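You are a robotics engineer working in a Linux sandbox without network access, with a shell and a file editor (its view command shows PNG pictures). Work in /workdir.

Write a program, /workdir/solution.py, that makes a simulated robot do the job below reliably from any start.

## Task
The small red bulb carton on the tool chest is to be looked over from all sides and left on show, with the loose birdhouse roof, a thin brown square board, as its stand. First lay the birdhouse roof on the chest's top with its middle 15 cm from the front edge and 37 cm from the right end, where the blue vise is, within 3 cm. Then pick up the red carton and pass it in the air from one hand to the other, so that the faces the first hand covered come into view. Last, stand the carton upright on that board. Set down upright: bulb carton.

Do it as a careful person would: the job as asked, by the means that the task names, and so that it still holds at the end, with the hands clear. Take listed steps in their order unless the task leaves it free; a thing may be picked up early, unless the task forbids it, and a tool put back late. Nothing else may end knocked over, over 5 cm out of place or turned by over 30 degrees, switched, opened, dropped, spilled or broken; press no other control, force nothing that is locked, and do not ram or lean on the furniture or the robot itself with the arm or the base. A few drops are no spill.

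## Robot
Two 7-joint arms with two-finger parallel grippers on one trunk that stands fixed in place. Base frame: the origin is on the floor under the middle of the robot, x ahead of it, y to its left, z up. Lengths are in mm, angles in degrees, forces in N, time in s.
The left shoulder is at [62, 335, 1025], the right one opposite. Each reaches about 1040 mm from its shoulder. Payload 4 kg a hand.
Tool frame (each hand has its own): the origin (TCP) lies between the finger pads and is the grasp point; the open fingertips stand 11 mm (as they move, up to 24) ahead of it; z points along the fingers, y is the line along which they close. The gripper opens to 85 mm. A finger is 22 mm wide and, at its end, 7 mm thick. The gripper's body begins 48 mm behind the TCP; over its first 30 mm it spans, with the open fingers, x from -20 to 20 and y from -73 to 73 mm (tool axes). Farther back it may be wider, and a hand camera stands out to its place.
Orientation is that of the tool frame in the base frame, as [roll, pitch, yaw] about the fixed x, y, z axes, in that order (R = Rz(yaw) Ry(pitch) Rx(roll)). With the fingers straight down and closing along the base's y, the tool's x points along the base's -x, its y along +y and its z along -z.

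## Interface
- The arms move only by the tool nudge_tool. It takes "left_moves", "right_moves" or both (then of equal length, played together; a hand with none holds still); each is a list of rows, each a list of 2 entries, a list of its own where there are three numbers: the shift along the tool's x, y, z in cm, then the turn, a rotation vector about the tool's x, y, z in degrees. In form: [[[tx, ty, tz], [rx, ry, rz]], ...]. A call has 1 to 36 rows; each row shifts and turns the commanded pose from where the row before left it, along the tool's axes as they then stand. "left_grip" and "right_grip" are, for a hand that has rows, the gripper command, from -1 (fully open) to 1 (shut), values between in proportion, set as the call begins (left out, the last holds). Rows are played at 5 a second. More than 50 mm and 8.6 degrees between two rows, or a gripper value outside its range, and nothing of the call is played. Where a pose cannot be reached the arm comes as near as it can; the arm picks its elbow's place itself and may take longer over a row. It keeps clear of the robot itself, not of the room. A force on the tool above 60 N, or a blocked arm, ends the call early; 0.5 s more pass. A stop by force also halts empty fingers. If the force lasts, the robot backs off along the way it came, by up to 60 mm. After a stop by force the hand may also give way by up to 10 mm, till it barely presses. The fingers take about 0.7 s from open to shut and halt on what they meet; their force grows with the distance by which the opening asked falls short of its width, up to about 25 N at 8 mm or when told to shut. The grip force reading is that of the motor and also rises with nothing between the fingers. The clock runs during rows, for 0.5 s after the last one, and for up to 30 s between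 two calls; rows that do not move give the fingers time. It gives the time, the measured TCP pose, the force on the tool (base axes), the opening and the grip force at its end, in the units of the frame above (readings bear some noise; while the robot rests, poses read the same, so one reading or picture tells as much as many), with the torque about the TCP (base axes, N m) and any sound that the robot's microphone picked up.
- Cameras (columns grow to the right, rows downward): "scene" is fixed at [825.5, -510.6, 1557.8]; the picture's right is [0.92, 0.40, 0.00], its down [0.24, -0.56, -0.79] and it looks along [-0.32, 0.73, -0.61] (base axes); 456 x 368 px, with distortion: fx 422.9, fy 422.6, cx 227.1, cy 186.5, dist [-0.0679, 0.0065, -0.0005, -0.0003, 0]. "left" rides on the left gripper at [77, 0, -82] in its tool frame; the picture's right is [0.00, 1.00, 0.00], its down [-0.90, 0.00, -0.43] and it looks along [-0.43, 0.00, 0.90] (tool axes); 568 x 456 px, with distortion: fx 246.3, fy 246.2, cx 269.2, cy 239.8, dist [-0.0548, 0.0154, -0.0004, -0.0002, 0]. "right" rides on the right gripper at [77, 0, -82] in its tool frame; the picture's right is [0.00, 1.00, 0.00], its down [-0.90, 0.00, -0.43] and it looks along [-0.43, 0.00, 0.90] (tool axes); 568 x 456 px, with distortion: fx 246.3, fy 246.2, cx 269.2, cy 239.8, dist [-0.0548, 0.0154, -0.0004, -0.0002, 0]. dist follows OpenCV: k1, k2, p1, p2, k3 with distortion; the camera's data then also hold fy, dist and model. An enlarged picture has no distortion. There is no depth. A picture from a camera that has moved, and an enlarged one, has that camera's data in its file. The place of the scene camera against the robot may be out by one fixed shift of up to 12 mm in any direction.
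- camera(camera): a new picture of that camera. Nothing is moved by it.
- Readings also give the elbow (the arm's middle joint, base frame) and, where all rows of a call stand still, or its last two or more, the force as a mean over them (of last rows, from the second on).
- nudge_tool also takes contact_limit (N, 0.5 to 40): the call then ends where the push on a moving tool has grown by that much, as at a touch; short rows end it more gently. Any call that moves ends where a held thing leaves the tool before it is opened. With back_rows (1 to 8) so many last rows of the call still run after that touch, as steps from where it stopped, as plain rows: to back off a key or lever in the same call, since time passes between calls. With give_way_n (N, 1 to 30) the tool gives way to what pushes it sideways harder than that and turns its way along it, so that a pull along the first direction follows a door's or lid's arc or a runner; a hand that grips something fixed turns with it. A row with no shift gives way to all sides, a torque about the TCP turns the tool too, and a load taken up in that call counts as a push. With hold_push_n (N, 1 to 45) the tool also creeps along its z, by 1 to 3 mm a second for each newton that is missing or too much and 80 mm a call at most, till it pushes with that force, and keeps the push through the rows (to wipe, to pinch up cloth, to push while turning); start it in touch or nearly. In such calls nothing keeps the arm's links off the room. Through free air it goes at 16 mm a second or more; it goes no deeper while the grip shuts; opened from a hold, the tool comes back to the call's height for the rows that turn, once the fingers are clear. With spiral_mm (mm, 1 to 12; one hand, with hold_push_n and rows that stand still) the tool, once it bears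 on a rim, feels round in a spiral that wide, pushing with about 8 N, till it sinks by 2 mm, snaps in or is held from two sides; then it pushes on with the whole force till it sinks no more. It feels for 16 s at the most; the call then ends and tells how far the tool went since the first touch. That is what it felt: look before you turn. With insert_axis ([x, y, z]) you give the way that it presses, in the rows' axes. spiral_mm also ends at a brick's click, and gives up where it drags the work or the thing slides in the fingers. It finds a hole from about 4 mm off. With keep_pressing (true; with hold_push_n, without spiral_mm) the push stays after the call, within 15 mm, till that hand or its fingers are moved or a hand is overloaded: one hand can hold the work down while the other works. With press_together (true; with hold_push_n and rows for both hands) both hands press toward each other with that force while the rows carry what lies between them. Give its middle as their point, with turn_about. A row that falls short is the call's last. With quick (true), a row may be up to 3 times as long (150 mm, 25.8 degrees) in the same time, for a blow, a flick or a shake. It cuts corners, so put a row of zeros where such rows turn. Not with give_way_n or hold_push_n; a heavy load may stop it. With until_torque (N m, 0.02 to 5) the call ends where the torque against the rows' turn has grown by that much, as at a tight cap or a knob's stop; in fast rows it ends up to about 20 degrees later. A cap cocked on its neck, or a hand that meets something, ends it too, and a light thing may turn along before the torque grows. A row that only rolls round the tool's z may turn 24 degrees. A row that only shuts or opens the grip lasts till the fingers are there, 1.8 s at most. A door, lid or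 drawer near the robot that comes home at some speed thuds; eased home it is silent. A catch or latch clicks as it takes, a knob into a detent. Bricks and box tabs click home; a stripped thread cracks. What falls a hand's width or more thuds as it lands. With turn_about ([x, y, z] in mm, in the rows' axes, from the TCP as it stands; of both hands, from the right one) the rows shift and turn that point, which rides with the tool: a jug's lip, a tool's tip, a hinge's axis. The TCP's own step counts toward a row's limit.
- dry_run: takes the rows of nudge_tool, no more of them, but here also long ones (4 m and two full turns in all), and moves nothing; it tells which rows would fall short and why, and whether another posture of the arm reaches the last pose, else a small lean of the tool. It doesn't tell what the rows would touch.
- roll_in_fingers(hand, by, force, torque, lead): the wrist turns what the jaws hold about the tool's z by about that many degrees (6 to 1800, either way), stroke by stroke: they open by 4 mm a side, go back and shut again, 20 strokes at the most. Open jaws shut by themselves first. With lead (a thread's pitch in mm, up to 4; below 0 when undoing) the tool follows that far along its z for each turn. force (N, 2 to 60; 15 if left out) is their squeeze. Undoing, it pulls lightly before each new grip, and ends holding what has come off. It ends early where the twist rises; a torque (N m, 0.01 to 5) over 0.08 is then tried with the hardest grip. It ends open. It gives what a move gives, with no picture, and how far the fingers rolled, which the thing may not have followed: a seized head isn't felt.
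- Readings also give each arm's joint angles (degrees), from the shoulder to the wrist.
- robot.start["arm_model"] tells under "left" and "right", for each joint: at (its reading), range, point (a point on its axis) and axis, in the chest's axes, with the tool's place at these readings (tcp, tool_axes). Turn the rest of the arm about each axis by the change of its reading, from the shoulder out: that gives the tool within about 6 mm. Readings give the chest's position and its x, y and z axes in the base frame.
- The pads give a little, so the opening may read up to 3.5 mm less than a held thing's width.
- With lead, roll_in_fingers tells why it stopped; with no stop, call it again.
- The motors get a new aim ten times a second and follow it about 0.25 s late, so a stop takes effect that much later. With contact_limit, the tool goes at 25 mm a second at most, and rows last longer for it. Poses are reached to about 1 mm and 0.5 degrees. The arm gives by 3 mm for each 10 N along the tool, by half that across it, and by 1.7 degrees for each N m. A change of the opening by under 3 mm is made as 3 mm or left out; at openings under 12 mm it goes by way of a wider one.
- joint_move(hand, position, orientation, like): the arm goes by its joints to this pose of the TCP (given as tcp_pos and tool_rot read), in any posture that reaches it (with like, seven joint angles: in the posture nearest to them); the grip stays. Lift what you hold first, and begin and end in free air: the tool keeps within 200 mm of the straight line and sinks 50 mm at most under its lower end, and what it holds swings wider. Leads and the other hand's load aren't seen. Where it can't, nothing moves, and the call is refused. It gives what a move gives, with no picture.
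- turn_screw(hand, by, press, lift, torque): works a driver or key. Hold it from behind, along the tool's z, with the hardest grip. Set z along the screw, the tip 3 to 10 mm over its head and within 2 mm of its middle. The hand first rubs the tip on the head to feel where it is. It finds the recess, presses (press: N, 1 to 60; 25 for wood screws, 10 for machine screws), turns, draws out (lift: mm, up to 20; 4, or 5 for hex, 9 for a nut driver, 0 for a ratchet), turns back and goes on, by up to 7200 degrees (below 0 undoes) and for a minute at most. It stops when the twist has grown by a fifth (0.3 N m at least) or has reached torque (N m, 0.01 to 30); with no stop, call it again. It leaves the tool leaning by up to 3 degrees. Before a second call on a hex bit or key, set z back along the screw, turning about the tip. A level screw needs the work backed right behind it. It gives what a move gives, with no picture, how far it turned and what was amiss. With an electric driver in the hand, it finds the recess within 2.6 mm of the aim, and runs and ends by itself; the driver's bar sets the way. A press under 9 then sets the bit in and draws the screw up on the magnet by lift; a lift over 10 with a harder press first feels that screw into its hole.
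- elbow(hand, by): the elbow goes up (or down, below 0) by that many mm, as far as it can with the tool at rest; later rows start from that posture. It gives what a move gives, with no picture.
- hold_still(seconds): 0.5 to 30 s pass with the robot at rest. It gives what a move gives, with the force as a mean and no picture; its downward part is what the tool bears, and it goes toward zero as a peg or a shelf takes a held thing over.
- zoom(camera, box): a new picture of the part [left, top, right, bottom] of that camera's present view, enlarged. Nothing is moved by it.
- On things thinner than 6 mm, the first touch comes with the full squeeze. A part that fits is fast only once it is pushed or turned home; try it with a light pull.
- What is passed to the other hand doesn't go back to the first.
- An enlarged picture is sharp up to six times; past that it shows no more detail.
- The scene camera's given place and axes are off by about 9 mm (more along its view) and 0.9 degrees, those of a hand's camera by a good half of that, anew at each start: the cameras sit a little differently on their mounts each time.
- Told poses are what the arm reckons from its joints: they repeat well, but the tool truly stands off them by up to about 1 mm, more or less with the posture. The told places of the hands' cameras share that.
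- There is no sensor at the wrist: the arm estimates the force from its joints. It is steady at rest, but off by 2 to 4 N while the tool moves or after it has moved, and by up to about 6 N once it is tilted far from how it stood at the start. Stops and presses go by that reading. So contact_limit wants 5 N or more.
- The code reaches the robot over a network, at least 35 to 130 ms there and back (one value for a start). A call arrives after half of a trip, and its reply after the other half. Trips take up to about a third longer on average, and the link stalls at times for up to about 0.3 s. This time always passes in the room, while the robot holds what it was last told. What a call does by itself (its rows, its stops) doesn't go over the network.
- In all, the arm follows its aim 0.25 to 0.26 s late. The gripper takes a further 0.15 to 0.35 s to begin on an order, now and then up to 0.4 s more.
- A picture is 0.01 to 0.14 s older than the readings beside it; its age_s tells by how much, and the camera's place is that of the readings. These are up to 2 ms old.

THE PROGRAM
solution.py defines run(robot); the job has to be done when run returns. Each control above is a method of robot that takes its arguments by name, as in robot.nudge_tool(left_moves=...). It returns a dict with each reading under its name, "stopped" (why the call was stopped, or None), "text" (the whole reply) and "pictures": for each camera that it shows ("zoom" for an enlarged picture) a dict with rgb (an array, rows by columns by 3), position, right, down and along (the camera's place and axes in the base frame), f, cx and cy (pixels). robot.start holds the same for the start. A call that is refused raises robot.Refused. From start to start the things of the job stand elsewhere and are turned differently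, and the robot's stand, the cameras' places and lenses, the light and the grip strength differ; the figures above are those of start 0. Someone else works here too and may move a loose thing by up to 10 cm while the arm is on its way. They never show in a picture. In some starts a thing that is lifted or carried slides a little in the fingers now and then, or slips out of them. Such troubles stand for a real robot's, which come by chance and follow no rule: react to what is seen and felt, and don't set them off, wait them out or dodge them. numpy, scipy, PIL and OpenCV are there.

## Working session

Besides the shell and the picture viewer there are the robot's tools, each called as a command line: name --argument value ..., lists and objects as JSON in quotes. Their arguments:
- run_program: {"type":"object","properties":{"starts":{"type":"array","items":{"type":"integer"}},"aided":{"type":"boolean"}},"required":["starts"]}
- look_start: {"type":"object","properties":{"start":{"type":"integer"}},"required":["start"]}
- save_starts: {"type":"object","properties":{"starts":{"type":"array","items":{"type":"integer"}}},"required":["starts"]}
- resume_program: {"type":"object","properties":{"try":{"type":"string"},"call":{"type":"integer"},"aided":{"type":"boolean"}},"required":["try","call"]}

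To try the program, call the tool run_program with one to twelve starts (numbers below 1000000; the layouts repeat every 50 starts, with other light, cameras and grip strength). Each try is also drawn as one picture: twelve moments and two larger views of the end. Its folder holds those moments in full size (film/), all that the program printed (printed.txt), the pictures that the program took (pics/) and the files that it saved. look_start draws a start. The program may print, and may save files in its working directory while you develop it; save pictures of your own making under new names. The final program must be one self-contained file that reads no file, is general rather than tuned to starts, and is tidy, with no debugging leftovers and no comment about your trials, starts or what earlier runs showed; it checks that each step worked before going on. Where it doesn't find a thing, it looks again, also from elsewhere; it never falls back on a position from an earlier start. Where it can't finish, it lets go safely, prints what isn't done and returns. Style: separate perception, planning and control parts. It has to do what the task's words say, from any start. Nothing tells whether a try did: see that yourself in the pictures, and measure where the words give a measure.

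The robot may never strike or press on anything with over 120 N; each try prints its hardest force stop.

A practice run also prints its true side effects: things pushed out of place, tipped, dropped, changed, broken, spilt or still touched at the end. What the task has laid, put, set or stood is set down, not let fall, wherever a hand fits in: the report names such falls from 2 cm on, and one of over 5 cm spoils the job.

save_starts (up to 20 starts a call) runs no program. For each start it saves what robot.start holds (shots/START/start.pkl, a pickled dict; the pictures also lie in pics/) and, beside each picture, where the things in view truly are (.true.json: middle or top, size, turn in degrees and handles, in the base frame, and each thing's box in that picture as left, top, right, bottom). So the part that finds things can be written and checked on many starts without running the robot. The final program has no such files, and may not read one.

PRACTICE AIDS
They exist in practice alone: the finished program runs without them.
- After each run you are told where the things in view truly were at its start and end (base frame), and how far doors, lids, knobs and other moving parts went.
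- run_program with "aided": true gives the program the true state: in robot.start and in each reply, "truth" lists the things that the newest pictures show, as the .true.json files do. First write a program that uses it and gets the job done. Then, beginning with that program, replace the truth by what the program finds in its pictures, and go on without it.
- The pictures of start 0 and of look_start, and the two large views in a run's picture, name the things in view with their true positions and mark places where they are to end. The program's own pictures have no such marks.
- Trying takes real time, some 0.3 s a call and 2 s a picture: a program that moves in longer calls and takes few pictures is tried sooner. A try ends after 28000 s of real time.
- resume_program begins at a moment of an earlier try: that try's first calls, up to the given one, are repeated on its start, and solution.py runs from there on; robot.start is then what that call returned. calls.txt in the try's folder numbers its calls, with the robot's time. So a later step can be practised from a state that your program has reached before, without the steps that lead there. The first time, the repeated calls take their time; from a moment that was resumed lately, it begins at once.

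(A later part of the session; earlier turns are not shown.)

View /workdir/pics/t.png

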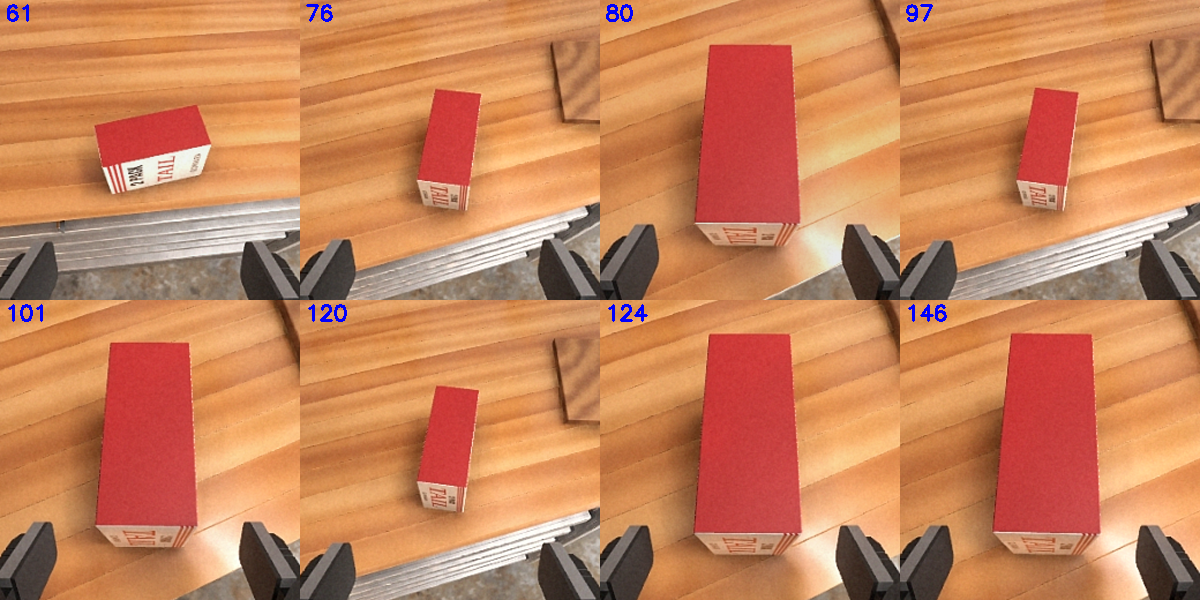

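```bash
cd /workdir; wc -l src/*; cat src/1_head.py src/2_perception.py
```

```text
  131 src/1_head.py
  469 src/2_perception.py
  220 src/3_planning.py
  149 src/4_control.py
  253 src/5_job.py
   69 src/9_dev.py
   30 src/devtip.py
 1321 total
"""Lay the birdhouse roof in its place, pass the bulb carton from hand to hand, stand it on the roof.

Lengths are in mm, angles in degrees and poses in the base frame, unless said otherwise.
The parts, in order: geometry, perception, planning, control and the job itself.
"""
import itertools
from dataclasses import dataclass

import cv2
import numpy as np
from scipy.spatial.transform import Rotation

# The things. The carton's axes run across its printed face, from its front to its back, and up.
BOARD_SIDE = 140.0
BOARD_THICKNESS = 11.0
CARTON_SIZE = np.array([70.0, 50.0, 110.0])
CARTON_HALF = CARTON_SIZE / 2
CHEST_DEPTH = 470.0

# The board's place on the chest's top.
GOAL_FROM_FRONT = 150.0
GOAL_FROM_RIGHT = 380.0

# The robot.
SHOULDER = {"left": np.array([62.0, 335.0, 1025.0]), "right": np.array([62.0, -335.0, 1025.0])}
WRIST_BEHIND_TCP = 310.0
FULL_OPENING = 85.0
FINGERTIP_AHEAD = 11.0
FINGER_HALF_WIDTH = 11.0
FINGER_THICKNESS = 7.0
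CAMERA_PLACE = np.array([77.0, 0.0, -82.0])
CAMERA_PITCH = 25.45

UP = np.array([0.0, 0.0, 1.0])


class Unfinished(Exception):
    """The job cannot be carried on; the message says why."""


class Setback(Exception):
    """A step went wrong and can be tried again; the message says how."""


# ---------------------------------------------------------------------------------------------
# Geometry
# ---------------------------------------------------------------------------------------------

@dataclass
class Pose:
    """A position and a rotation matrix whose columns are the frame's axes."""
    p: np.ndarray
    R: np.ndarray

    def __matmul__(self, other):
        return Pose(self.p + self.R @ other.p, self.R @ other.R)

    def inverse(self):
        return Pose(-self.R.T @ self.p, self.R.T)

    def points(self, local):
        return local @ self.R.T + self.p

    def shifted(self, by):
        return Pose(self.p + by, self.R)

    def backed(self, by):
        """Drawn back along its own z."""
        return self.shifted(-by * self.R[:, 2])

    def gap(self, other):
        """Distance and angle to another pose."""
        return np.linalg.norm(other.p - self.p), np.linalg.norm(rotation_vector(self.R.T @ other.R))


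def rotation(vector):
    return Rotation.from_rotvec(vector, degrees=True).as_matrix()


def rotation_vector(matrix):
    return Rotation.from_matrix(matrix).as_rotvec(degrees=True)


def unit(vector):
    return vector / np.maximum(np.linalg.norm(vector, axis=-1, keepdims=True), 1e-9)


def heading(yaw):
    return np.array([np.cos(np.radians(yaw)), np.sin(np.radians(yaw)), 0.0])


def yaw_of(vector):
    return np.degrees(np.arctan2(vector[1], vector[0]))


def wrapped(angle, period=360.0):
    return (angle + period / 2) % period - period / 2


def tilt_of(pose):
    return np.degrees(np.arccos(np.clip(pose.R[2, 2], -1.0, 1.0)))


def tool_axes(yaw, lean):
    """Fingers leaning from straight down toward the heading yaw, with the camera on top."""
    return rotation([0, 0, yaw]) @ rotation([0, -lean, 0]) @ np.diag([1.0, -1.0, -1.0])


@dataclass
class ChestTop:
    """The chest's top: its front right corner and the heading from its front to its back."""
    corner: np.ndarray
    yaw: float

    @property
    def height(self):
        return self.corner[2]

    def point(self, from_front, from_right, above=0.0):
        return self.corner + rotation([0, 0, self.yaw]) @ [from_front, from_right, above]

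    def local(self, points):
        """Distances from the front edge and from the right end, and the height above the top."""
        return (points - self.corner) @ rotation([0, 0, self.yaw])

    def covers(self, points, margin=0.0):
        local = self.local(points)
        return ((local[..., 0] > margin) & (local[..., 0] < CHEST_DEPTH - margin)
                & (local[..., 1] > margin))


# ---------------------------------------------------------------------------------------------
# Perception
# ---------------------------------------------------------------------------------------------

NOMINAL_MOUNT = Pose(CAMERA_PLACE, rotation([0, -CAMERA_PITCH, 0]) @ rotation([0, 0, 90]))
WOOD_COLOUR = np.array([210.0, 141.0, 86.0])


def ramp(values, low, high):
    return np.clip((values - low) / (high - low), 0.0, 1.0)


def wood_mask(rgb):
    red, green, blue = np.moveaxis(cv2.GaussianBlur(rgb, (0, 0), 0.8), -1, 0)
    return ((red > 70) & (blue < 0.68 * red) & (green > 0.47 * red) & (green < 0.87 * red)
            & (red - 2 * green + blue < 0.24 * red))


class View:
    """A picture, balanced on the wood's colour, with its camera and maps of what it shows."""

    def __init__(self, picture, camera):
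        self.camera = camera
        self.focal = np.array([picture["f"], picture.get("fy", picture["f"])])
        self.centre = np.array([picture["cx"], picture["cy"]])
        self.dist = np.asarray(picture.get("dist", np.zeros(5)), float)
        rgb = np.asarray(picture["rgb"], np.float32)
        wood = wood_mask(rgb)
        if wood.mean() > 0.03:
            gain = WOOD_COLOUR / np.median(rgb[wood], axis=0)
            level = gain[0]
            rgb = rgb * (level * np.clip(gain / level, 0.85, 1.18) ** 0.5).astype(np.float32)
        self.rgb = rgb
        self.wood = wood_mask(rgb).astype(np.float32)
        red, green, blue = np.moveaxis(cv2.GaussianBlur(rgb, (0, 0), 0.6) + 1, -1, 0)
        self.lit = ramp(red, 75, 115)
        self.red = (ramp((red - 2 * green + blue) / red, 0.12, 0.48) * ramp(red, 50, 80)
                    * ramp(1 - blue / red, 0.0, 0.15))
        self.paper = ramp(blue / red, 0.5, 0.82) * self.lit
        self.carton = np.minimum(self.red + self.paper, 1.0)
        self.dark = (1 - self.lit) * (1 - self.red)

    def project(self, points):
        """Pixels of points; those behind the camera land far outside the picture."""
        local = (points - self.camera.p) @ self.camera.R
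        depth = np.maximum(local[..., 2], 1e-3)
        x, y = np.clip(local[..., 0] / depth, -3, 3), np.clip(local[..., 1] / depth, -3, 3)
        k1, k2, p1, p2, k3 = self.dist
        r2 = x * x + y * y
        radial = 1 + r2 * (k1 + r2 * (k2 + r2 * k3))
        u = x * radial + 2 * p1 * x * y + p2 * (r2 + 2 * x * x)
        v = y * radial + p1 * (r2 + 2 * y * y) + 2 * p2 * x * y
        return np.stack([u, v], -1) * self.focal + self.centre

    def on_level(self, pixels, height):
        """Where the pixels' rays meet a level plane."""
        plain = ((np.asarray(pixels, float) - self.centre) / self.focal).reshape(-1, 1, 2)
        plain = cv2.undistortPoints(plain, np.eye(3), self.dist)[:, 0]
        rays = np.column_stack([plain, np.ones(len(plain))]) @ self.camera.R.T
        return self.camera.p + rays * ((height - self.camera.p[2]) / np.minimum(rays[:, 2:], -1e-3))

    def inside(self, pixels):
        rows, columns = self.wood.shape
        return np.all((pixels > 1) & (pixels < [columns - 2, rows - 2]), axis=-1)

    @staticmethod
    def sample(image, pixels):
        """The image's values at a two-dimensional array of pixels, zero outside it."""
        return cv2.remap(image, pixels.astype(np.float32), None, cv2.INTER_LINEAR)

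    def level_grid(self, xs, ys, height):
        """Pixels of a level grid, with x down its rows and y along its columns."""
        x, y = np.meshgrid(xs, ys, indexing="ij")
        return self.project(np.stack([x, y, np.full_like(x, height)], -1))


# Fitting a model's edges to a picture

@dataclass
class Edges:
    """Points on a model's edges, a way across each edge, and the map that falls along that way."""
    points: np.ndarray
    along: np.ndarray
    across: np.ndarray
    maps: np.ndarray

    @staticmethod
    def of(segments, spacing):
        """From segments given as (start, end, across, index of the map)."""
        rows = []
        for start, end, across, map_index in segments:
            start, end = np.asarray(start, float), np.asarray(end, float)
            count = max(2, round(np.linalg.norm(end - start) / spacing))
            rows += [(start + (end - start) * (i + 0.5) / count, unit(end - start), across, map_index)
                     for i in range(count)]
        return Edges(*(np.array(column) for column in zip(*rows)))


def find_edges(view, maps, edges, pose, reach, avoid):
    """For each edge point: its pixel, its normal, how far off the fall lies, and if there is one."""
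    pixels = view.project(pose.points(edges.points))
    normals = unit(view.project(pose.points(edges.points + edges.along)) - pixels) @ [[0, 1], [-1, 0]]
    across = view.project(pose.points(edges.points + edges.across)) - pixels
    normals *= np.sign(np.sum(normals * across, axis=1, keepdims=True))
    steps = np.arange(-reach - 2, reach + 2.1, 0.5)
    lines = pixels[:, None] + steps[:, None] * normals[:, None]
    rows = np.arange(len(pixels))
    profiles = np.array([view.sample(image, lines) for image in maps])[edges.maps, rows]
    falls, steps = profiles[:, :-6] - profiles[:, 6:], steps[3:-3]
    best = np.argmax(falls * (1 - 0.3 * np.abs(steps) / reach), axis=1)
    peak = falls[rows, best]
    weights = np.maximum(falls - peak[:, None] / 2, 0) * (np.abs(steps - steps[best, None]) <= 2)
    offsets = weights @ steps / np.maximum(weights.sum(axis=1), 1e-9)
    found = (peak > 0.25) & view.inside(pixels + offsets[:, None] * normals)
    if avoid is not None:
        around = pixels[:, None] + (offsets[:, None] + [-2.0, 2.5])[..., None] * normals[:, None]
        found &= view.sample(avoid, around).max(axis=1) < 0.5
    return pixels, normals, offsets, found


def fit_edges(view, maps, edges_at, guess, spread, reaches, avoid=None):
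    """Move a model from a guess until its edges lie on the picture's.

    spread tells how far it may shift along and turn about each of its own axes.
    Returns the pose and the share of the edge points that then lie on an edge.
    """
    def posed(change):
        return guess @ Pose(change[:3], rotation(change[3:]))

    change = np.zeros(6)
    stiffness = np.diag(1 / np.asarray(spread, float) ** 2)
    for reach in reaches:
        edges = edges_at(posed(change))
        pixels, normals, offsets, found = find_edges(view, maps, edges, posed(change), reach, avoid)
        moved = [view.project(posed(change + 0.1 * step).points(edges.points)) for step in np.eye(6)]
        slopes = np.column_stack([np.sum((m - pixels) * normals, axis=1) / 0.1 for m in moved])
        step = np.zeros(6)
        for scale in (reach, reach / 2, reach / 4, reach / 4):
            misses = offsets - slopes @ step
            weighted = slopes.T * (0.3 * found / (1 + (misses / max(scale, 0.7)) ** 2) ** 2)
            step = np.linalg.solve(weighted @ slopes + stiffness, weighted @ offsets - stiffness @ change)
        change += step
    return posed(change), np.mean(found & (np.abs(offsets - slopes @ step) < 1.5))


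# The hand camera's mount

def finger_outline():
    """The outline of the open fingers' pads as the hand's camera sees it, in the tool frame."""
    inner, outer = FULL_OPENING / 2 + 0.6, FULL_OPENING / 2 + FINGER_THICKNESS
    side, tip = FINGER_HALF_WIDTH, FINGERTIP_AHEAD
    segments = []
    for sign in (1, -1):
        segments += [([-side, sign * inner, tip - 6], [-side, sign * inner, tip - 33], [1, 0, 0], 0),
                     ([5 - side, sign * inner, tip], [side - 5, sign * inner, tip], [0, 0, -1], 0),
                     ([side, sign * (inner + 2), tip], [side, sign * (outer - 1), tip], [0, 0, -1], 0),
                     ([side, sign * outer, tip - 1], [side, sign * outer, tip - 7], [0, -sign, 0], 0)]
    return Edges.of(segments, spacing=1.0)


def find_mount(picture):
    """The camera's pose in the tool frame, from its picture of the open fingers over wood."""
    view = View(picture, NOMINAL_MOUNT)
    backdrop = cv2.GaussianBlur(2 * view.rgb[..., 0] - view.rgb[..., 2], (0, 0), 0.6) / 250
    outline = finger_outline()
    fits = [fit_edges(view, [backdrop], lambda _: outline, Pose(np.array([x, y, 0.0]), np.eye(3)),
                      [8, 8, 8, 0.05, 0.05, 0.3], (12, 8, 5, 3, 2, 2))
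< truncated 35 characters >, 4), (5, -4), (-5, 4), (-5, -4))]
    fingers, share = max(fits, key=lambda fit: fit[1])
    return fingers.inverse() @ NOMINAL_MOUNT if share > 0.7 else None


# The chest's top

def find_top_height(first, second):
    """The height at which the wood's grain coincides in two views, or None."""
    lens = (first.camera.p + second.camera.p) / 2
    xs, ys = lens[0] + np.arange(-50.0, 500.0, 4.0), lens[1] + np.arange(-200.0, 500.0, 6.0)
    grains = []
    for view in (first, second):
        green = np.log(view.rgb[..., 1] + 5)
        grain = cv2.GaussianBlur(green, (0, 0), 1.0) - cv2.GaussianBlur(green, (0, 0), 4.0)
        grains.append(np.clip(grain, -0.1, 0.1) * cv2.erode(view.wood, np.ones((9, 9))))

    def likeness(height):
        a, b = (view.sample(grain, view.level_grid(xs, ys, height))
                for view, grain in zip((first, second), grains))
        both = (a != 0) & (b != 0)
        return np.corrcoef(a[both], b[both])[0, 1] if both.sum() > 1500 else 0.0

    rough = max(lens[2] - np.arange(250.0, 600.0, 4.0), key=likeness)
    height = max(rough + np.arange(-4.0, 4.0, 0.5), key=likeness)
    return height if likeness(height) > 0.5 else None


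def outermost_line(along, across, slopes):
    """The lowest well-supported line across = offset + slope * along: (offset, slope) or None."""
    best = None
    for slope in slopes:
        offsets = across - slope * along
        near = np.abs(offsets[:, None] - offsets) < 2.5
        below = np.sum(offsets < offsets[:, None] - 6, axis=1)
        merit = near.sum(axis=1) - 2 * below
        if len(merit) and (best is None or merit.max() > best[0]):
            best = merit.max(), near[np.argmax(merit)]
    if best is None or best[1].sum() < 25:
        return None
    slope, offset = np.polyfit(along[best[1]], across[best[1]], 1)
    return offset, slope


def find_top(view, height):
    """The front edge and the right end of the wood seen from above them, or None."""
    x0, y0 = view.camera.p[:2]
    xs, ys = np.arange(-250.0, 450.0, 2.0), np.arange(-350.0, 450.0, 2.0)
    pixels = view.level_grid(x0 + xs, y0 + ys, height)
    wood = (view.sample(view.wood, pixels) > 0.5).astype(np.uint8)
    wood = cv2.morphologyEx(wood, cv2.MORPH_OPEN, np.ones((5, 5)))
    _, labels, stats, _ = cv2.connectedComponentsWithStats(wood)
    wood = (wood > 0) & (stats[labels, cv2.CC_STAT_AREA] > 600)
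    seen = view.inside(pixels)

    def border(mask, visible, across, along):
        first, lanes = np.argmax(mask, axis=0), np.arange(mask.shape[1])
        true = (first > 3) & visible[first - 3, lanes]
        return along[true], across[first[true]] - 1.0

    front = outermost_line(*border(wood, seen, xs, ys), np.arange(-0.3, 0.3, 0.005))
    if front is None:
        return None
    right = outermost_line(*border(wood.T, seen.T, ys, xs), [-front[1]])
    if right is None or abs(right[1] + front[1]) > 0.08:
        return None
    x, y = np.linalg.solve([[1, -front[1]], [-right[1], 1]], [front[0], right[0]])
    return ChestTop(np.array([x0 + x, y0 + y, height]), -np.degrees(np.arctan(front[1])))


# The board: the waves of its grain in cells of 10 mm, from dark (0) to light (9).

BOARD_GRAIN = """
    86477643256436 64374334664257 31473367642675 32563774226733 55635742257436
    87427525674247 74267438841365 52664267413752 34621574246533 46512762476267
    76225622772576 52167312752753 20275103611642 44565104402633"""
SHADE_PER_STEP = 0.015
SHADE_OF_TOP = 13


def board_shade(view):
    """A map in which the top's grain all but cancels and the board stands out darker."""
    red, blue = np.log(view.rgb[..., 0] + 3), np.log(view.rgb[..., 2] + 3)
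    return cv2.GaussianBlur(red - 0.45 * blue, (0, 0), 0.6)


def relief(shade, valid, cell):
    """The shade less its surroundings' mean, so that shadows and glare drop out."""
    def blurred(image):
        return cv2.GaussianBlur(image, (0, 0), 12.0 / cell)
    return np.clip(shade - blurred(shade * valid) / np.maximum(blurred(valid), 1e-3), -0.045, 0.045) * valid


def board_pattern(yaw, cell, rim):
    """The relief of the board at this yaw and of a rim of the top around it, and their extent."""
    grain = np.array([[int(digit) for digit in row] for row in BOARD_GRAIN.split()], np.float32)
    steps = np.arange(-120.0, 120.1, cell)
    local = np.stack(np.meshgrid(steps, steps, indexing="ij"), -1) @ rotation([0, 0, yaw])[:2, :2]
    cells = ((local[..., ::-1] / BOARD_SIDE + 0.5) * len(grain) - 0.5).astype(np.float32)
    shade = cv2.remap(grain, cells, None, cv2.INTER_CUBIC, borderMode=cv2.BORDER_REPLICATE)
    beyond = np.abs(local).max(axis=-1) - BOARD_SIDE / 2
    shade = (shade + (SHADE_OF_TOP - shade) * ramp(beyond, -2, 4)).astype(np.float32) * SHADE_PER_STEP
    extent = (beyond < rim).astype(np.float32)
    return relief(shade, np.ones_like(shade), cell) * extent, extent


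def find_board(view, top, near=None):
    """The pose of the middle of the board's upper face, or None.

    With near, it is only sought close to that pose. A part of it may be hidden.
    """
    shade, usable = board_shade(view), cv2.erode(view.wood, np.ones((3, 3)))

    def best_match(centre, span, cell, yaws, rim):
        steps = np.arange(-span - 120.0, span + 120.1, cell)
        pixels = view.level_grid(centre[0] + steps, centre[1] + steps, centre[2])
        valid = (view.sample(usable, pixels) > 0.99).astype(np.float32)
        seen = relief(view.sample(shade, pixels), valid, cell)
        matches = []
        for yaw in yaws:
            pattern, extent = board_pattern(yaw, cell, rim)
            power = np.maximum(cv2.matchTemplate(valid, pattern ** 2, cv2.TM_CCORR), np.sum(pattern ** 2) / 2)
            energy = np.maximum(cv2.matchTemplate(seen ** 2, extent, cv2.TM_CCORR), 0.5 * power)
            likeness = cv2.matchTemplate(seen, pattern, cv2.TM_CCORR) / np.sqrt(energy * power)
            _, score, _, (column, row) = cv2.minMaxLoc(likeness)
            matches.append((score, centre + [row * cell - span, column * cell - span, 0], yaw))
        return max(matches, key=lambda match: match[0])

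    if near is None:
        middle = top.point(CHEST_DEPTH / 2, top.local(view.camera.p)[1], BOARD_THICKNESS)
        _, middle, yaw = best_match(middle, 480, 4.0, np.arange(0, 360, 6), rim=15)
    else:
        middle, yaw = near.p, yaw_of(near.R[:, 0])
    score, middle, yaw = best_match(middle, 18, 1.5, yaw + np.arange(-6, 6.1, 1.5), rim=-3)
    DEBUG['board'] = score
    return Pose(middle, rotation([0, 0, yaw])) if score > 0.58 else None


# The carton: its sides and bottom are plain red. Its top, front and back are white with print,
# the front and back with red bars near the top.

BARS_BAND = (37.0, 51.0)
BARS_REDNESS, TOP_REDNESS = 0.45, 0.15
PLAIN_BANDS = ((-55.0, -22.0), (3.0, 33.0))
FACES = [(axis, sign) for axis in range(3) for sign in (1, -1)]
IS_RED = [axis == 0 or (axis, sign) == (2, -1) for axis, sign in FACES]
CARTON_MAP, RED_MAP, BARS_MAP = range(3)


def faces_seen(view, positions, rotations):
    """For each pose and face: the cosine of the angle at which the camera sees it."""
    lens = np.einsum("nij,ni->nj", rotations, view.camera.p - positions)
    normals = np.array([sign * np.eye(3)[axis] for axis, sign in FACES])
    return np.sum(unit(lens[:, None] - normals * CARTON_HALF) * normals, axis=-1)


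def face_borders():
    """Each border of each face: the face, the one beyond, the border's ends and the way out."""
    for (face, (axis, sign)), (beyond, (other, way)) in itertools.permutations(enumerate(FACES), 2):
        if axis != other:
            out, run = way * np.eye(3)[other], np.eye(3)[3 - axis - other] * (CARTON_HALF - 2)
            middle = (sign * np.eye(3)[axis] + out) * CARTON_HALF
            yield face, beyond, middle - run, middle + run, out


def carton_edges(view, pose):
    """The carton's edges that show in this view: outline, borders of the red faces, red bars."""
    facing = faces_seen(view, pose.p[None], pose.R[None])[0]
    segments = []
    for face, beyond, start, end, out in face_borders():
        if facing[face] > 0.05 and IS_RED[face]:
            if facing[beyond] <= 0.05 or not IS_RED[beyond]:
                segments.append((start, end, out, RED_MAP))
        elif facing[face] > 0.05 >= facing[beyond]:
            segments.append((start, end, out, CARTON_MAP))
    for face, (axis, sign) in enumerate(FACES):
        if axis == 1 and facing[face] > 0.35:
            (low, high), x, y = BARS_BAND, CARTON_HALF[0], sign * CARTON_HALF[1]
            segments.append(([2 - x, y, low], [x - 2, y, low], -UP, BARS_MAP))
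            segments += [([way * x, y, low + 1], [way * x, y, high - 1], [way, 0, 0], BARS_MAP)
                         for side, way in enumerate((1, -1)) if facing[side] <= 0.05]
    return Edges.of(segments, spacing=3.0)


def carton_probes():
    """Points on the faces with their share of red (NaN: unknown), and points just outside them."""
    on_faces, outside = [], []
    for face, (axis, sign) in enumerate(FACES):
        ticks = [[sign * half] if i == axis else np.arange(5.0, 2 * half, 10.0) - half
                 for i, half in enumerate(CARTON_HALF)]
        for point in itertools.product(*ticks):
            redness = 1.0 if IS_RED[face] else TOP_REDNESS if axis == 2 else np.nan
            if axis == 1 and BARS_BAND[0] < point[2] < BARS_BAND[1]:
                redness = BARS_REDNESS
            elif axis == 1 and any(low < point[2] < high for low, high in PLAIN_BANDS):
                redness = 0.0
            on_faces.append((point, face, redness))
    for face, beyond, start, end, out in face_borders():
        outside += [(point + 6 * out, face, beyond) for point in np.linspace(start, end, 6)[1:-1]]
    return [np.array(column) for column in (*zip(*on_faces), *zip(*outside))]


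CARTON_PROBES = carton_probes()


def carton_scores(view, top, poses):
    """How well each pose explains the picture, up to 1. What the dark fingers hide counts little."""
    points, faces, redness, ring, ring_faces, ring_beyond = CARTON_PROBES
    positions, rotations = np.array([pose.p for pose in poses]), np.array([pose.R for pose in poses])
    facing = np.maximum(faces_seen(view, positions, rotations), 0)
    blur = 2.5 * view.focal[0] / np.linalg.norm(positions.mean(axis=0) - view.camera.p)
    maps = cv2.GaussianBlur(np.dstack([view.carton, view.red, view.dark]), (0, 0), blur)

    pixels = view.project(points @ rotations.transpose(0, 2, 1) + positions[:, None])
    carton, red, dark = np.moveaxis(view.sample(maps, pixels), -1, 0)
    shown = (1 - dark) * view.inside(pixels)
    match = carton - np.nan_to_num(np.abs(red - redness * shown))
    weights = facing[:, faces] * np.where(redness == BARS_REDNESS, 3.0, 1.0)
    within = np.sum(weights * match, axis=1) / np.sum(weights * (0.8 * shown + 0.2), axis=1)

    ring = ring @ rotations.transpose(0, 2, 1) + positions[:, None]
    rays = ring - view.camera.p
    behind = view.camera.p + rays * (top.height - view.camera.p[2]) / np.minimum(rays[..., 2:], -1e-3)
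    carton, red, _ = np.moveaxis(view.sample(maps, view.project(ring)), -1, 0)
    spill = np.where(top.covers(behind, 5), carton, red)
    weights = np.sqrt(facing[:, ring_faces]) * (facing[:, ring_beyond] == 0)
    return within - 0.7 * np.sum(weights * spill, axis=1) / weights.sum(axis=1)


def best_carton(view, top, poses, spread_at, likeliest=()):
    """Refine the likeliest poses and the most promising of the others: (merit, pose)."""
    scores = carton_scores(view, top, poses)
    guesses = list(likeliest)
    for index in np.argsort(-scores)[:80]:
        if len(guesses) < 5 and not any(max(poses[index].gap(other)) < 14 for other in guesses):
            guesses.append(poses[index])
    scale = view.focal[0] / np.linalg.norm(guesses[0].p - view.camera.p)
    bars = cv2.morphologyEx(view.red, cv2.MORPH_CLOSE, np.ones((2 * round(2.2 * scale) + 1,) * 2))
    reach = max(4.0, 6 * scale)
    fits = []
    for guess in guesses:
        pose, share = fit_edges(view, (view.carton, view.red, bars), lambda at: carton_edges(view, at),
                                guess, spread_at(guess), (reach, reach, reach * 0.7, 4, 3, 2, 2), view.dark)
        DEBUG.setdefault('fits', []).append((float(round(carton_scores(view, top, [pose])[0], 2)), float(round(share, 2))))
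        fits.append((carton_scores(view, top, [pose])[0] + 0.6 * share if share > 0.25 else 0.0, pose))
    return max(fits, key=lambda fit: fit[0])


STANCES = [(np.eye(3), 180), (rotation([90, 0, 0]), 360), (rotation([0, 90, 0]), 360)]


def red_spots(view, top):
    """Pixels in the middle of the largest red patches above the chest's top."""
    patches = cv2.dilate((view.red > 0.35).astype(np.uint8), np.ones((9, 9)))
    _, _, stats, middles = cv2.connectedComponentsWithStats(patches)
    order = 1 + np.argsort(-stats[1:, cv2.CC_STAT_AREA])
    return [middles[i] for i in order if stats[i, cv2.CC_STAT_AREA] > 200
            and top.covers(view.on_level(middles[i], top.height + 60)[0], -40)][:3]


def resting_spread(pose):
    upward = np.abs(pose.R[2])
    return np.r_[15 - 7 * upward, 0.3 + 15 * upward]


def find_resting_carton(view, top, near=None):
    """The pose of the carton standing or lying on the top or on the board, or None.

    With near, it is only sought close to that pose.
    """
    steps = np.arange(-48.0, 49.0, 12.0)
    fits = [(0.0, None)]
    if near is not None:
        poses = [Pose(near.p + [x, y, 0], rotation([0, 0, yaw]) @ near.R)
                 for x in steps[3:-3] for y in steps[3:-3] for yaw in (-15, 0, 15)]
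        fits.append(best_carton(view, top, poses, resting_spread, [near]))
    for spot in red_spots(view, top) if near is None else ():
        for stance, turns in STANCES:
            half = np.abs(stance[2]) @ CARTON_HALF
            middle = view.on_level(spot, top.height + 1.4 * half)[0] - 0.4 * half * UP
            rotations = [rotation([0, 0, yaw]) @ stance for yaw in range(0, turns, 15)]
            poses = [Pose(middle + [x, y, 0], R) for x in steps for y in steps for R in rotations]
            fits.append(best_carton(view, top, poses, resting_spread))
    merit, pose = max(fits, key=lambda fit: fit[0])
    DEBUG['merit'] = merit
    return pose if merit > 0.85 else None


def find_held_carton(view, top, expected, closing):
    """The pose of the carton that may have slid or turned between jaws, or None.

    closing is the carton's axis along which the jaws close.
    """
    pinched, sideways = np.eye(3)[closing], np.eye(3)[1 - closing]
    poses = [expected @ Pose(side * sideways + lift * UP, rotation(turn * pinched))
             for side in range(-18, 19, 6) for lift in range(-36, 13, 6) for turn in range(-24, 25, 8)]
    spread = np.r_[10 - 7 * pinched, 1.5 + 10 * pinched]
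    merit, pose = best_carton(view, top, poses, lambda _: spread, [expected])
    DEBUG['merit'] = merit
    return pose if merit > 0.85 else None
```

```bash
cd /workdir; cat src/3_planning.py src/4_control.py
```

```text
# ---------------------------------------------------------------------------------------------
# Planning
# ---------------------------------------------------------------------------------------------

WRIST_REACH = 705.0
CARRY_HEIGHT = 45.0
BITE = 22.0
LOW_LEAN, MOST_LEAN = 78.0, 82.0
HIGH_GRIP, LOW_GRIP = 37.0, -8.0

# Joint angles with the wrist bent down, for work from above, and bent up, for level fingers.
HIGH_POSTURE = [0, 0, 0, 90, 0, 50, 0]
LOW_POSTURE = [25, 10, 0, 125, 0, -40, 0]


@dataclass
class Grasp:
    """A tool pose at the carton, and the carton's axis along which the jaws close."""
    tool: Pose
    closing: int

    @property
    def width(self):
        return CARTON_SIZE[self.closing]


def bearing(side, point):
    return yaw_of(point - SHOULDER[side])


def leaning(side, point, yaw, least):
    """The tool at a point, leaning just enough to bring the wrist within the arm's reach."""
    for lean in np.arange(least, MOST_LEAN, 5):
        pose = Pose(point, tool_axes(yaw, lean))
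        if np.linalg.norm(pose.backed(WRIST_BEHIND_TCP).p - SHOULDER[side]) < WRIST_REACH:
            break
    return pose


def raised(side, pose, top):
    """The pose drawn up and in toward the shoulder, till it is above everything on the top."""
    rise = max(top.height + 260 - pose.p[2], 0)
    return pose.shifted(rise * (UP - 0.6 * heading(bearing(side, pose.p))))


def first_lookouts(side):
    """Poses well above the chest, with the fingers in front of its top in the camera's view."""
    y = {"left": 380.0, "right": -80.0}[side]
    places = [np.array([650.0 + ahead, y + aside, 1230.0])
              for ahead, aside in ((0, 0), (0, 130), (80, -100), (-60, 60), (120, 100))]
    return [leaning(side, place, 0.6 * bearing(side, place), 55) for place in places]


def corner_lookouts():
    """Poses from which the right camera looks straight down near the top's front right corner."""
    return [Pose(np.array([x, y, 1220.0]), tool_axes(0, 25))
            for x, y in ((560, -380), (640, -450), (500, -480), (600, -280), (560, -580))]


def sweep_lookouts(side, top):
    """Poses from which a hand's camera covers its share of the top, the likeliest part first."""
    lanes = {"left": (830, 600, 1050), "right": (450, 650, 300)}[side]
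    places = [top.point(from_front, lane, 300) for from_front in (-20, 110) for lane in lanes]
    return [leaning(side, place, 0.5 * bearing(side, place), 40) for place in places]


def board_lookout(board):
    axes = board_press(board).R
    return Pose(board.p - 90 * heading(yaw_of(axes[:, 2])) + 100 * UP, axes)


def fingertips_on(point, axes):
    """The tool pose at which the lower edges of the fingertips rest on either side of a point."""
    return Pose(point + axes @ [FINGER_HALF_WIDTH, 0, -FINGERTIP_AHEAD], axes)


def board_press(board):
    return fingertips_on(board.p, leaning("right", board.p + 35 * UP, 0.7 * bearing("right", board.p), 35).R)


def board_goal(top):
    return top.point(GOAL_FROM_FRONT, GOAL_FROM_RIGHT, BOARD_THICKNESS)


def waiting_pose(top):
    """Where the right hand waits for the carton, with the board in its view."""
    return Pose(board_goal(top) + [-110, -40, 190], tool_axes(20, 75))


def carton_lookout(side, carton):
    yaw = bearing(side, carton.p)
    return leaning(side, carton.p - 150 * heading(yaw) + 160 * UP, yaw, 45)


def is_upright(carton):
    return tilt_of(carton) < 30


def side_grasp(carton, yaw, lean, height):
    """The grasp that comes at the carton's side nearest to yaw, this far above its middle."""
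    own_yaw = wrapped(yaw - yaw_of(carton.R[:, 0]))
    quarters = round(own_yaw / 90)
    closing = 1 - quarters % 2
    inset = CARTON_HALF[1 - closing] - BITE
    local = Pose(height * UP - inset * heading(90 * quarters), tool_axes(90 * quarters, lean))
    return Grasp(carton @ local, closing)


def pick_grasp(side, carton):
    """The left hand takes the standing carton near its top, the right one level at its middle."""
    carton = Pose(carton.p, rotation([0, 0, yaw_of(carton.R[:, 0])]))
    yaw = bearing(side, carton.p)
    if side == "right":
        return side_grasp(carton, yaw, LOW_LEAN, 0.0)
    for lean in range(45, 81, 5):
        grasp = side_grasp(carton, yaw, lean, HIGH_GRIP)
        wrist = grasp.tool.backed(WRIST_BEHIND_TCP).p + CARRY_HEIGHT * UP
        if np.linalg.norm(wrist - SHOULDER[side]) < WRIST_REACH:
            break
    return grasp


def carrying_pose(carton_in_hand, place, yaw):
    """The tool pose, heading about along yaw, that has the held carton upright at a place."""
    upright = Pose(place, np.eye(3)) @ carton_in_hand.inverse()
    turn = 90 * round(yaw_of(upright.R[:, 1]) / 90 + 1)
    return Pose(place, rotation([0, 0, yaw - turn])) @ carton_in_hand.inverse()


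def meeting_place(top):
    """Where the carton's middle is as it changes hands: over the free top, left of the board."""
    return top.point(GOAL_FROM_FRONT + 30, GOAL_FROM_RIGHT + 220, CARRY_HEIGHT + CARTON_HALF[2])


def giving_pose(top, carton_in_hand):
    return carrying_pose(carton_in_hand, meeting_place(top), -45)


def taking_grasp(carton):
    """The right hand takes the two faces that the left leaves free, and lower down."""
    return side_grasp(carton, 45, LOW_LEAN, LOW_GRIP)


def standing_pose(carton_in_hand, base):
    """The right tool's pose that has the carton's bottom at base; the wrist stays off the top."""
    middle = base + CARTON_HALF[2] * UP
    pose = carrying_pose(carton_in_hand, middle, 0)
    rise = np.degrees(np.arccos(-pose.R[2, 2])) - MOST_LEAN
    if rise > 0:
        axes = rotation([0, rise, 0]) @ pose.R
        pose = Pose(middle - axes @ carton_in_hand.p, axes)
    return pose


def half_height(carton):
    return np.abs(carton.R[2]) @ CARTON_HALF


def clearance(carton, height):
    """How far the carton's lowest corner is above a level."""
    return carton.p[2] - half_height(carton) - height


# Standing a fallen carton up again

def askew(side, carton):
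    """By how much the lying carton's bottom end points past the arm's own direction."""
    return wrapped(yaw_of(-carton.R[:, 2]) - bearing(side, carton.p))


def free_spots(top):
    """Two places on the free top that both hands reach well, the one nearer to the board first."""
    return [top.point(120, GOAL_FROM_RIGHT + 190), top.point(130, GOAL_FROM_RIGHT + 290)]


def level_way(start, end, longest):
    way = (end - start) * [1, 1, 0]
    return unit(way) * min(np.linalg.norm(way), longest)


def twist_stroke(side, carton, top):
    """Fingertips pressed on the lying carton turn its bottom end away from the robot.

    It turns readily only while it slides, so it is drawn along as well.
    Returns the fingers' opening and the tool's first and last pose.
    """
    start = carton.p + half_height(carton) * UP
    end = start + level_way(start, max(free_spots(top), key=lambda spot: np.linalg.norm(spot - start)), 120)
    turn = -np.clip(askew(side, carton.shifted(end - start)), -60, 60)
    yaw = bearing(side, (start + end) / 2)
    farthest = max(start, end, key=lambda point: np.linalg.norm(point - SHOULDER[side]))
    axes = leaning(side, farthest, yaw - turn / 2, 45).R
    spread = np.min((CARTON_HALF - 5) / (np.abs(axes[:, 1] @ carton.R) + 1e-6))
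    opening = min(2 * spread - FINGER_THICKNESS, FULL_OPENING)
    return opening, fingertips_on(start, axes), fingertips_on(end, rotation(turn * UP) @ axes)


def lying_grasp(side, carton):
    """The grasp near the lying carton's top end, with the fingers leaning toward its bottom."""
    point = carton.p + (CARTON_HALF[2] - 25) * carton.R[:, 2] + 5 * UP
    tool = leaning(side, point, yaw_of(-carton.R[:, 2]), 45)
    return Grasp(tool, int(np.argmin(np.abs(carton.R[2, :2]))))


def righting_way(tool, carton_in_hand, top, roll):
    """Tool poses that stand the held, lying carton on end by rolling the hand over.

    Half a turn about the leaning fingers does it; a smaller roll is made up for by heading.
    """
    carton = tool @ carton_in_hand
    rolled = rotation(roll * tool.R[:, 2])
    axis = rolled @ carton.R[:, 2]
    righting = unit(np.cross(axis, UP)) * np.degrees(np.arccos(np.clip(axis[2], -1, 1)))
    way = level_way(tool.p, free_spots(top)[0], 200)
    poses = []
    for share in np.linspace(0, 1, 7)[1:]:
        axes = rotation(share * righting) @ rotation(share * roll * tool.R[:, 2]) @ tool.R
        pose = Pose(tool.p + share * way, axes)
        poses.append(pose.shifted((CARRY_HEIGHT - clearance(pose @ carton_in_hand, top.height)) * UP))
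    return poses
# ---------------------------------------------------------------------------------------------
# Control
# ---------------------------------------------------------------------------------------------

SQUEEZE = 5.5
TOUCH_FORCE = 6.0
SLIDING_PUSH = 8.0
MOST_ROWS = 36
STILL_ROW = [[0, 0, 0], [0, 0, 0]]


def rows_between(start, end, step, turn):
    """Rows for a straight way, each of at most step mm and turn degrees."""
    spin = rotation_vector(start.R.T @ end.R)
    distance, angle = start.gap(end)
    count = int(max(distance / step, angle / turn)) + 1
    shift = (end.p - start.p) / count
    return [[(shift @ start.R @ rotation(spin * i / count) / 10).tolist(), (spin / count).tolist()]
            for i in range(count)]


class Hand:
    """One arm with its gripper and its camera. Both hands share the newest readings."""

    def __init__(self, robot, side, readings):
        self.robot, self.side, self.readings = robot, side, readings
        self.mount = NOMINAL_MOUNT
        self.closing = None
        self.carton_in_hand = None

    @property
    def pose(self):
        axes = Rotation.from_euler("xyz", self.readings[self.side + "_tool_rot"], degrees=True)
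        return Pose(np.array(self.readings[self.side + "_tcp_pos"], float), axes.as_matrix())

    @property
    def opening(self):
        return self.readings[self.side + "_opening"]

    @property
    def holding(self):
        return self.closing is not None and -4.0 < self.opening - CARTON_SIZE[self.closing] < 6.0

    @property
    def carton(self):
        return self.pose @ self.carton_in_hand

    @property
    def last_joint(self):
        return self.readings[self.side + "_joint angles"][-1]

    def _play(self, rows, **options):
        """Play rows; returns whether they were cut short."""
        for first in range(0, len(rows), MOST_ROWS):
            moves = {self.side + "_moves": rows[first:first + MOST_ROWS]}
            self.readings.update(self.robot.nudge_tool(**moves, **options))
            if self.readings["stopped"]:
                return True
        return False

    def check_hold(self):
        if self.closing is not None and not self.holding:
            raise Setback(f"the carton is not in the {self.side} hand")

    def swing(self, target, posture):
        """Go to a pose in free air by the joints, into the posture nearest to the one given."""
        angles = Rotation.from_matrix(target.R).as_euler("xyz", degrees=True)
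        self.readings.update(self.robot.joint_move(hand=self.side, position=target.p.tolist(),
                                                   orientation=angles.tolist(), like=posture))
        if self.readings["stopped"]:
            raise Unfinished(f"the {self.side} arm was stopped: {self.readings['stopped']}")

    def move(self, target, step=45.0, turn=8.0):
        """Go straight through free air, as near to the target as the arm can."""
        if max(self.pose.gap(target)) < 1:
            return
        stopped = self._play(rows_between(self.pose, target, step, turn))
        self.check_hold()
        if stopped:
            raise Setback(f"the {self.side} arm was stopped: {self.readings['stopped']}")

    def carry(self, target):
        self.move(target, step=25.0, turn=6.0)
        self.check_at(target)

    def reach_in(self, target):
        """Line up behind a grasp and go the last stretch slowly, ready to stop at a touch."""
        self.move(target.backed(55))
        self._play(rows_between(self.pose, target, 10.0, 3.0), contact_limit=2 * TOUCH_FORCE)
        self.check_at(target)

    def check_at(self, target):
        distance, angle = self.pose.gap(target)
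        if distance > 6 or angle > 3:
            raise Setback(f"the {self.side} hand fell short of its place")

    def feel_down(self, height):
        """Lower the tool till it meets something, which is expected at this TCP height.

        A stop higher up may be the force reading's drift; it counts once it repeats.
        """
        target = self.pose.shifted((height - 16 - self.pose.p[2]) * UP)
        last_stop = np.inf
        for _ in range(4):
            stopped = self._play(rows_between(self.pose, target, 3.0, 3.0), contact_limit=TOUCH_FORCE)
            self.check_hold()
            reached = self.pose.p[2]
            if not stopped or reached < height + 3 or last_stop - reached < 2:
                return stopped
            last_stop = reached
        return False

    def slide(self, start, end):
        """Press the fingertips on a thing and draw it along; returns where they met it, or None."""
        self.move(start.shifted(25 * UP))
        touch = self.pose if self.feel_down(start.p[2]) else None
        if touch is not None:
            self._play(rows_between(touch, end.shifted((touch.p[2] - end.p[2]) * UP), 12.0, 4.0),
                       hold_push_n=SLIDING_PUSH, insert_axis=(-UP @ touch.R).tolist())
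        self.move(self.pose.shifted(40 * UP))
        return touch

    def set_opening(self, opening):
        self._play([STILL_ROW] * 4, **{self.side + "_grip": float(1 - 2 * opening / FULL_OPENING)})

    def close_on(self, carton, closing):
        """Close in on the carton's faces, then squeeze just enough to carry it."""
        self.set_opening(CARTON_SIZE[closing] + 4)
        self.set_opening(CARTON_SIZE[closing] - SQUEEZE)
        self.closing, self.carton_in_hand = closing, self.pose.inverse() @ carton
        self.check_hold()

    def release(self, opening=FULL_OPENING):
        self.closing = self.carton_in_hand = None
        for _ in range(3):
            if self.opening < opening - 2:
                self.set_opening(opening)

    def picture(self):
        self.readings.update(self.robot.hold_still(seconds=0.5))
        return self.robot.camera(camera=self.side)["pictures"][self.side]

    def view_of(self, picture):
        axes = np.column_stack([picture["right"], picture["down"], picture["along"]])
        told = Pose(np.array(picture["position"], float), axes)
        return View(picture, told @ NOMINAL_MOUNT.inverse() @ self.mount)

    def look(self):
        return self.view_of(self.picture())
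```

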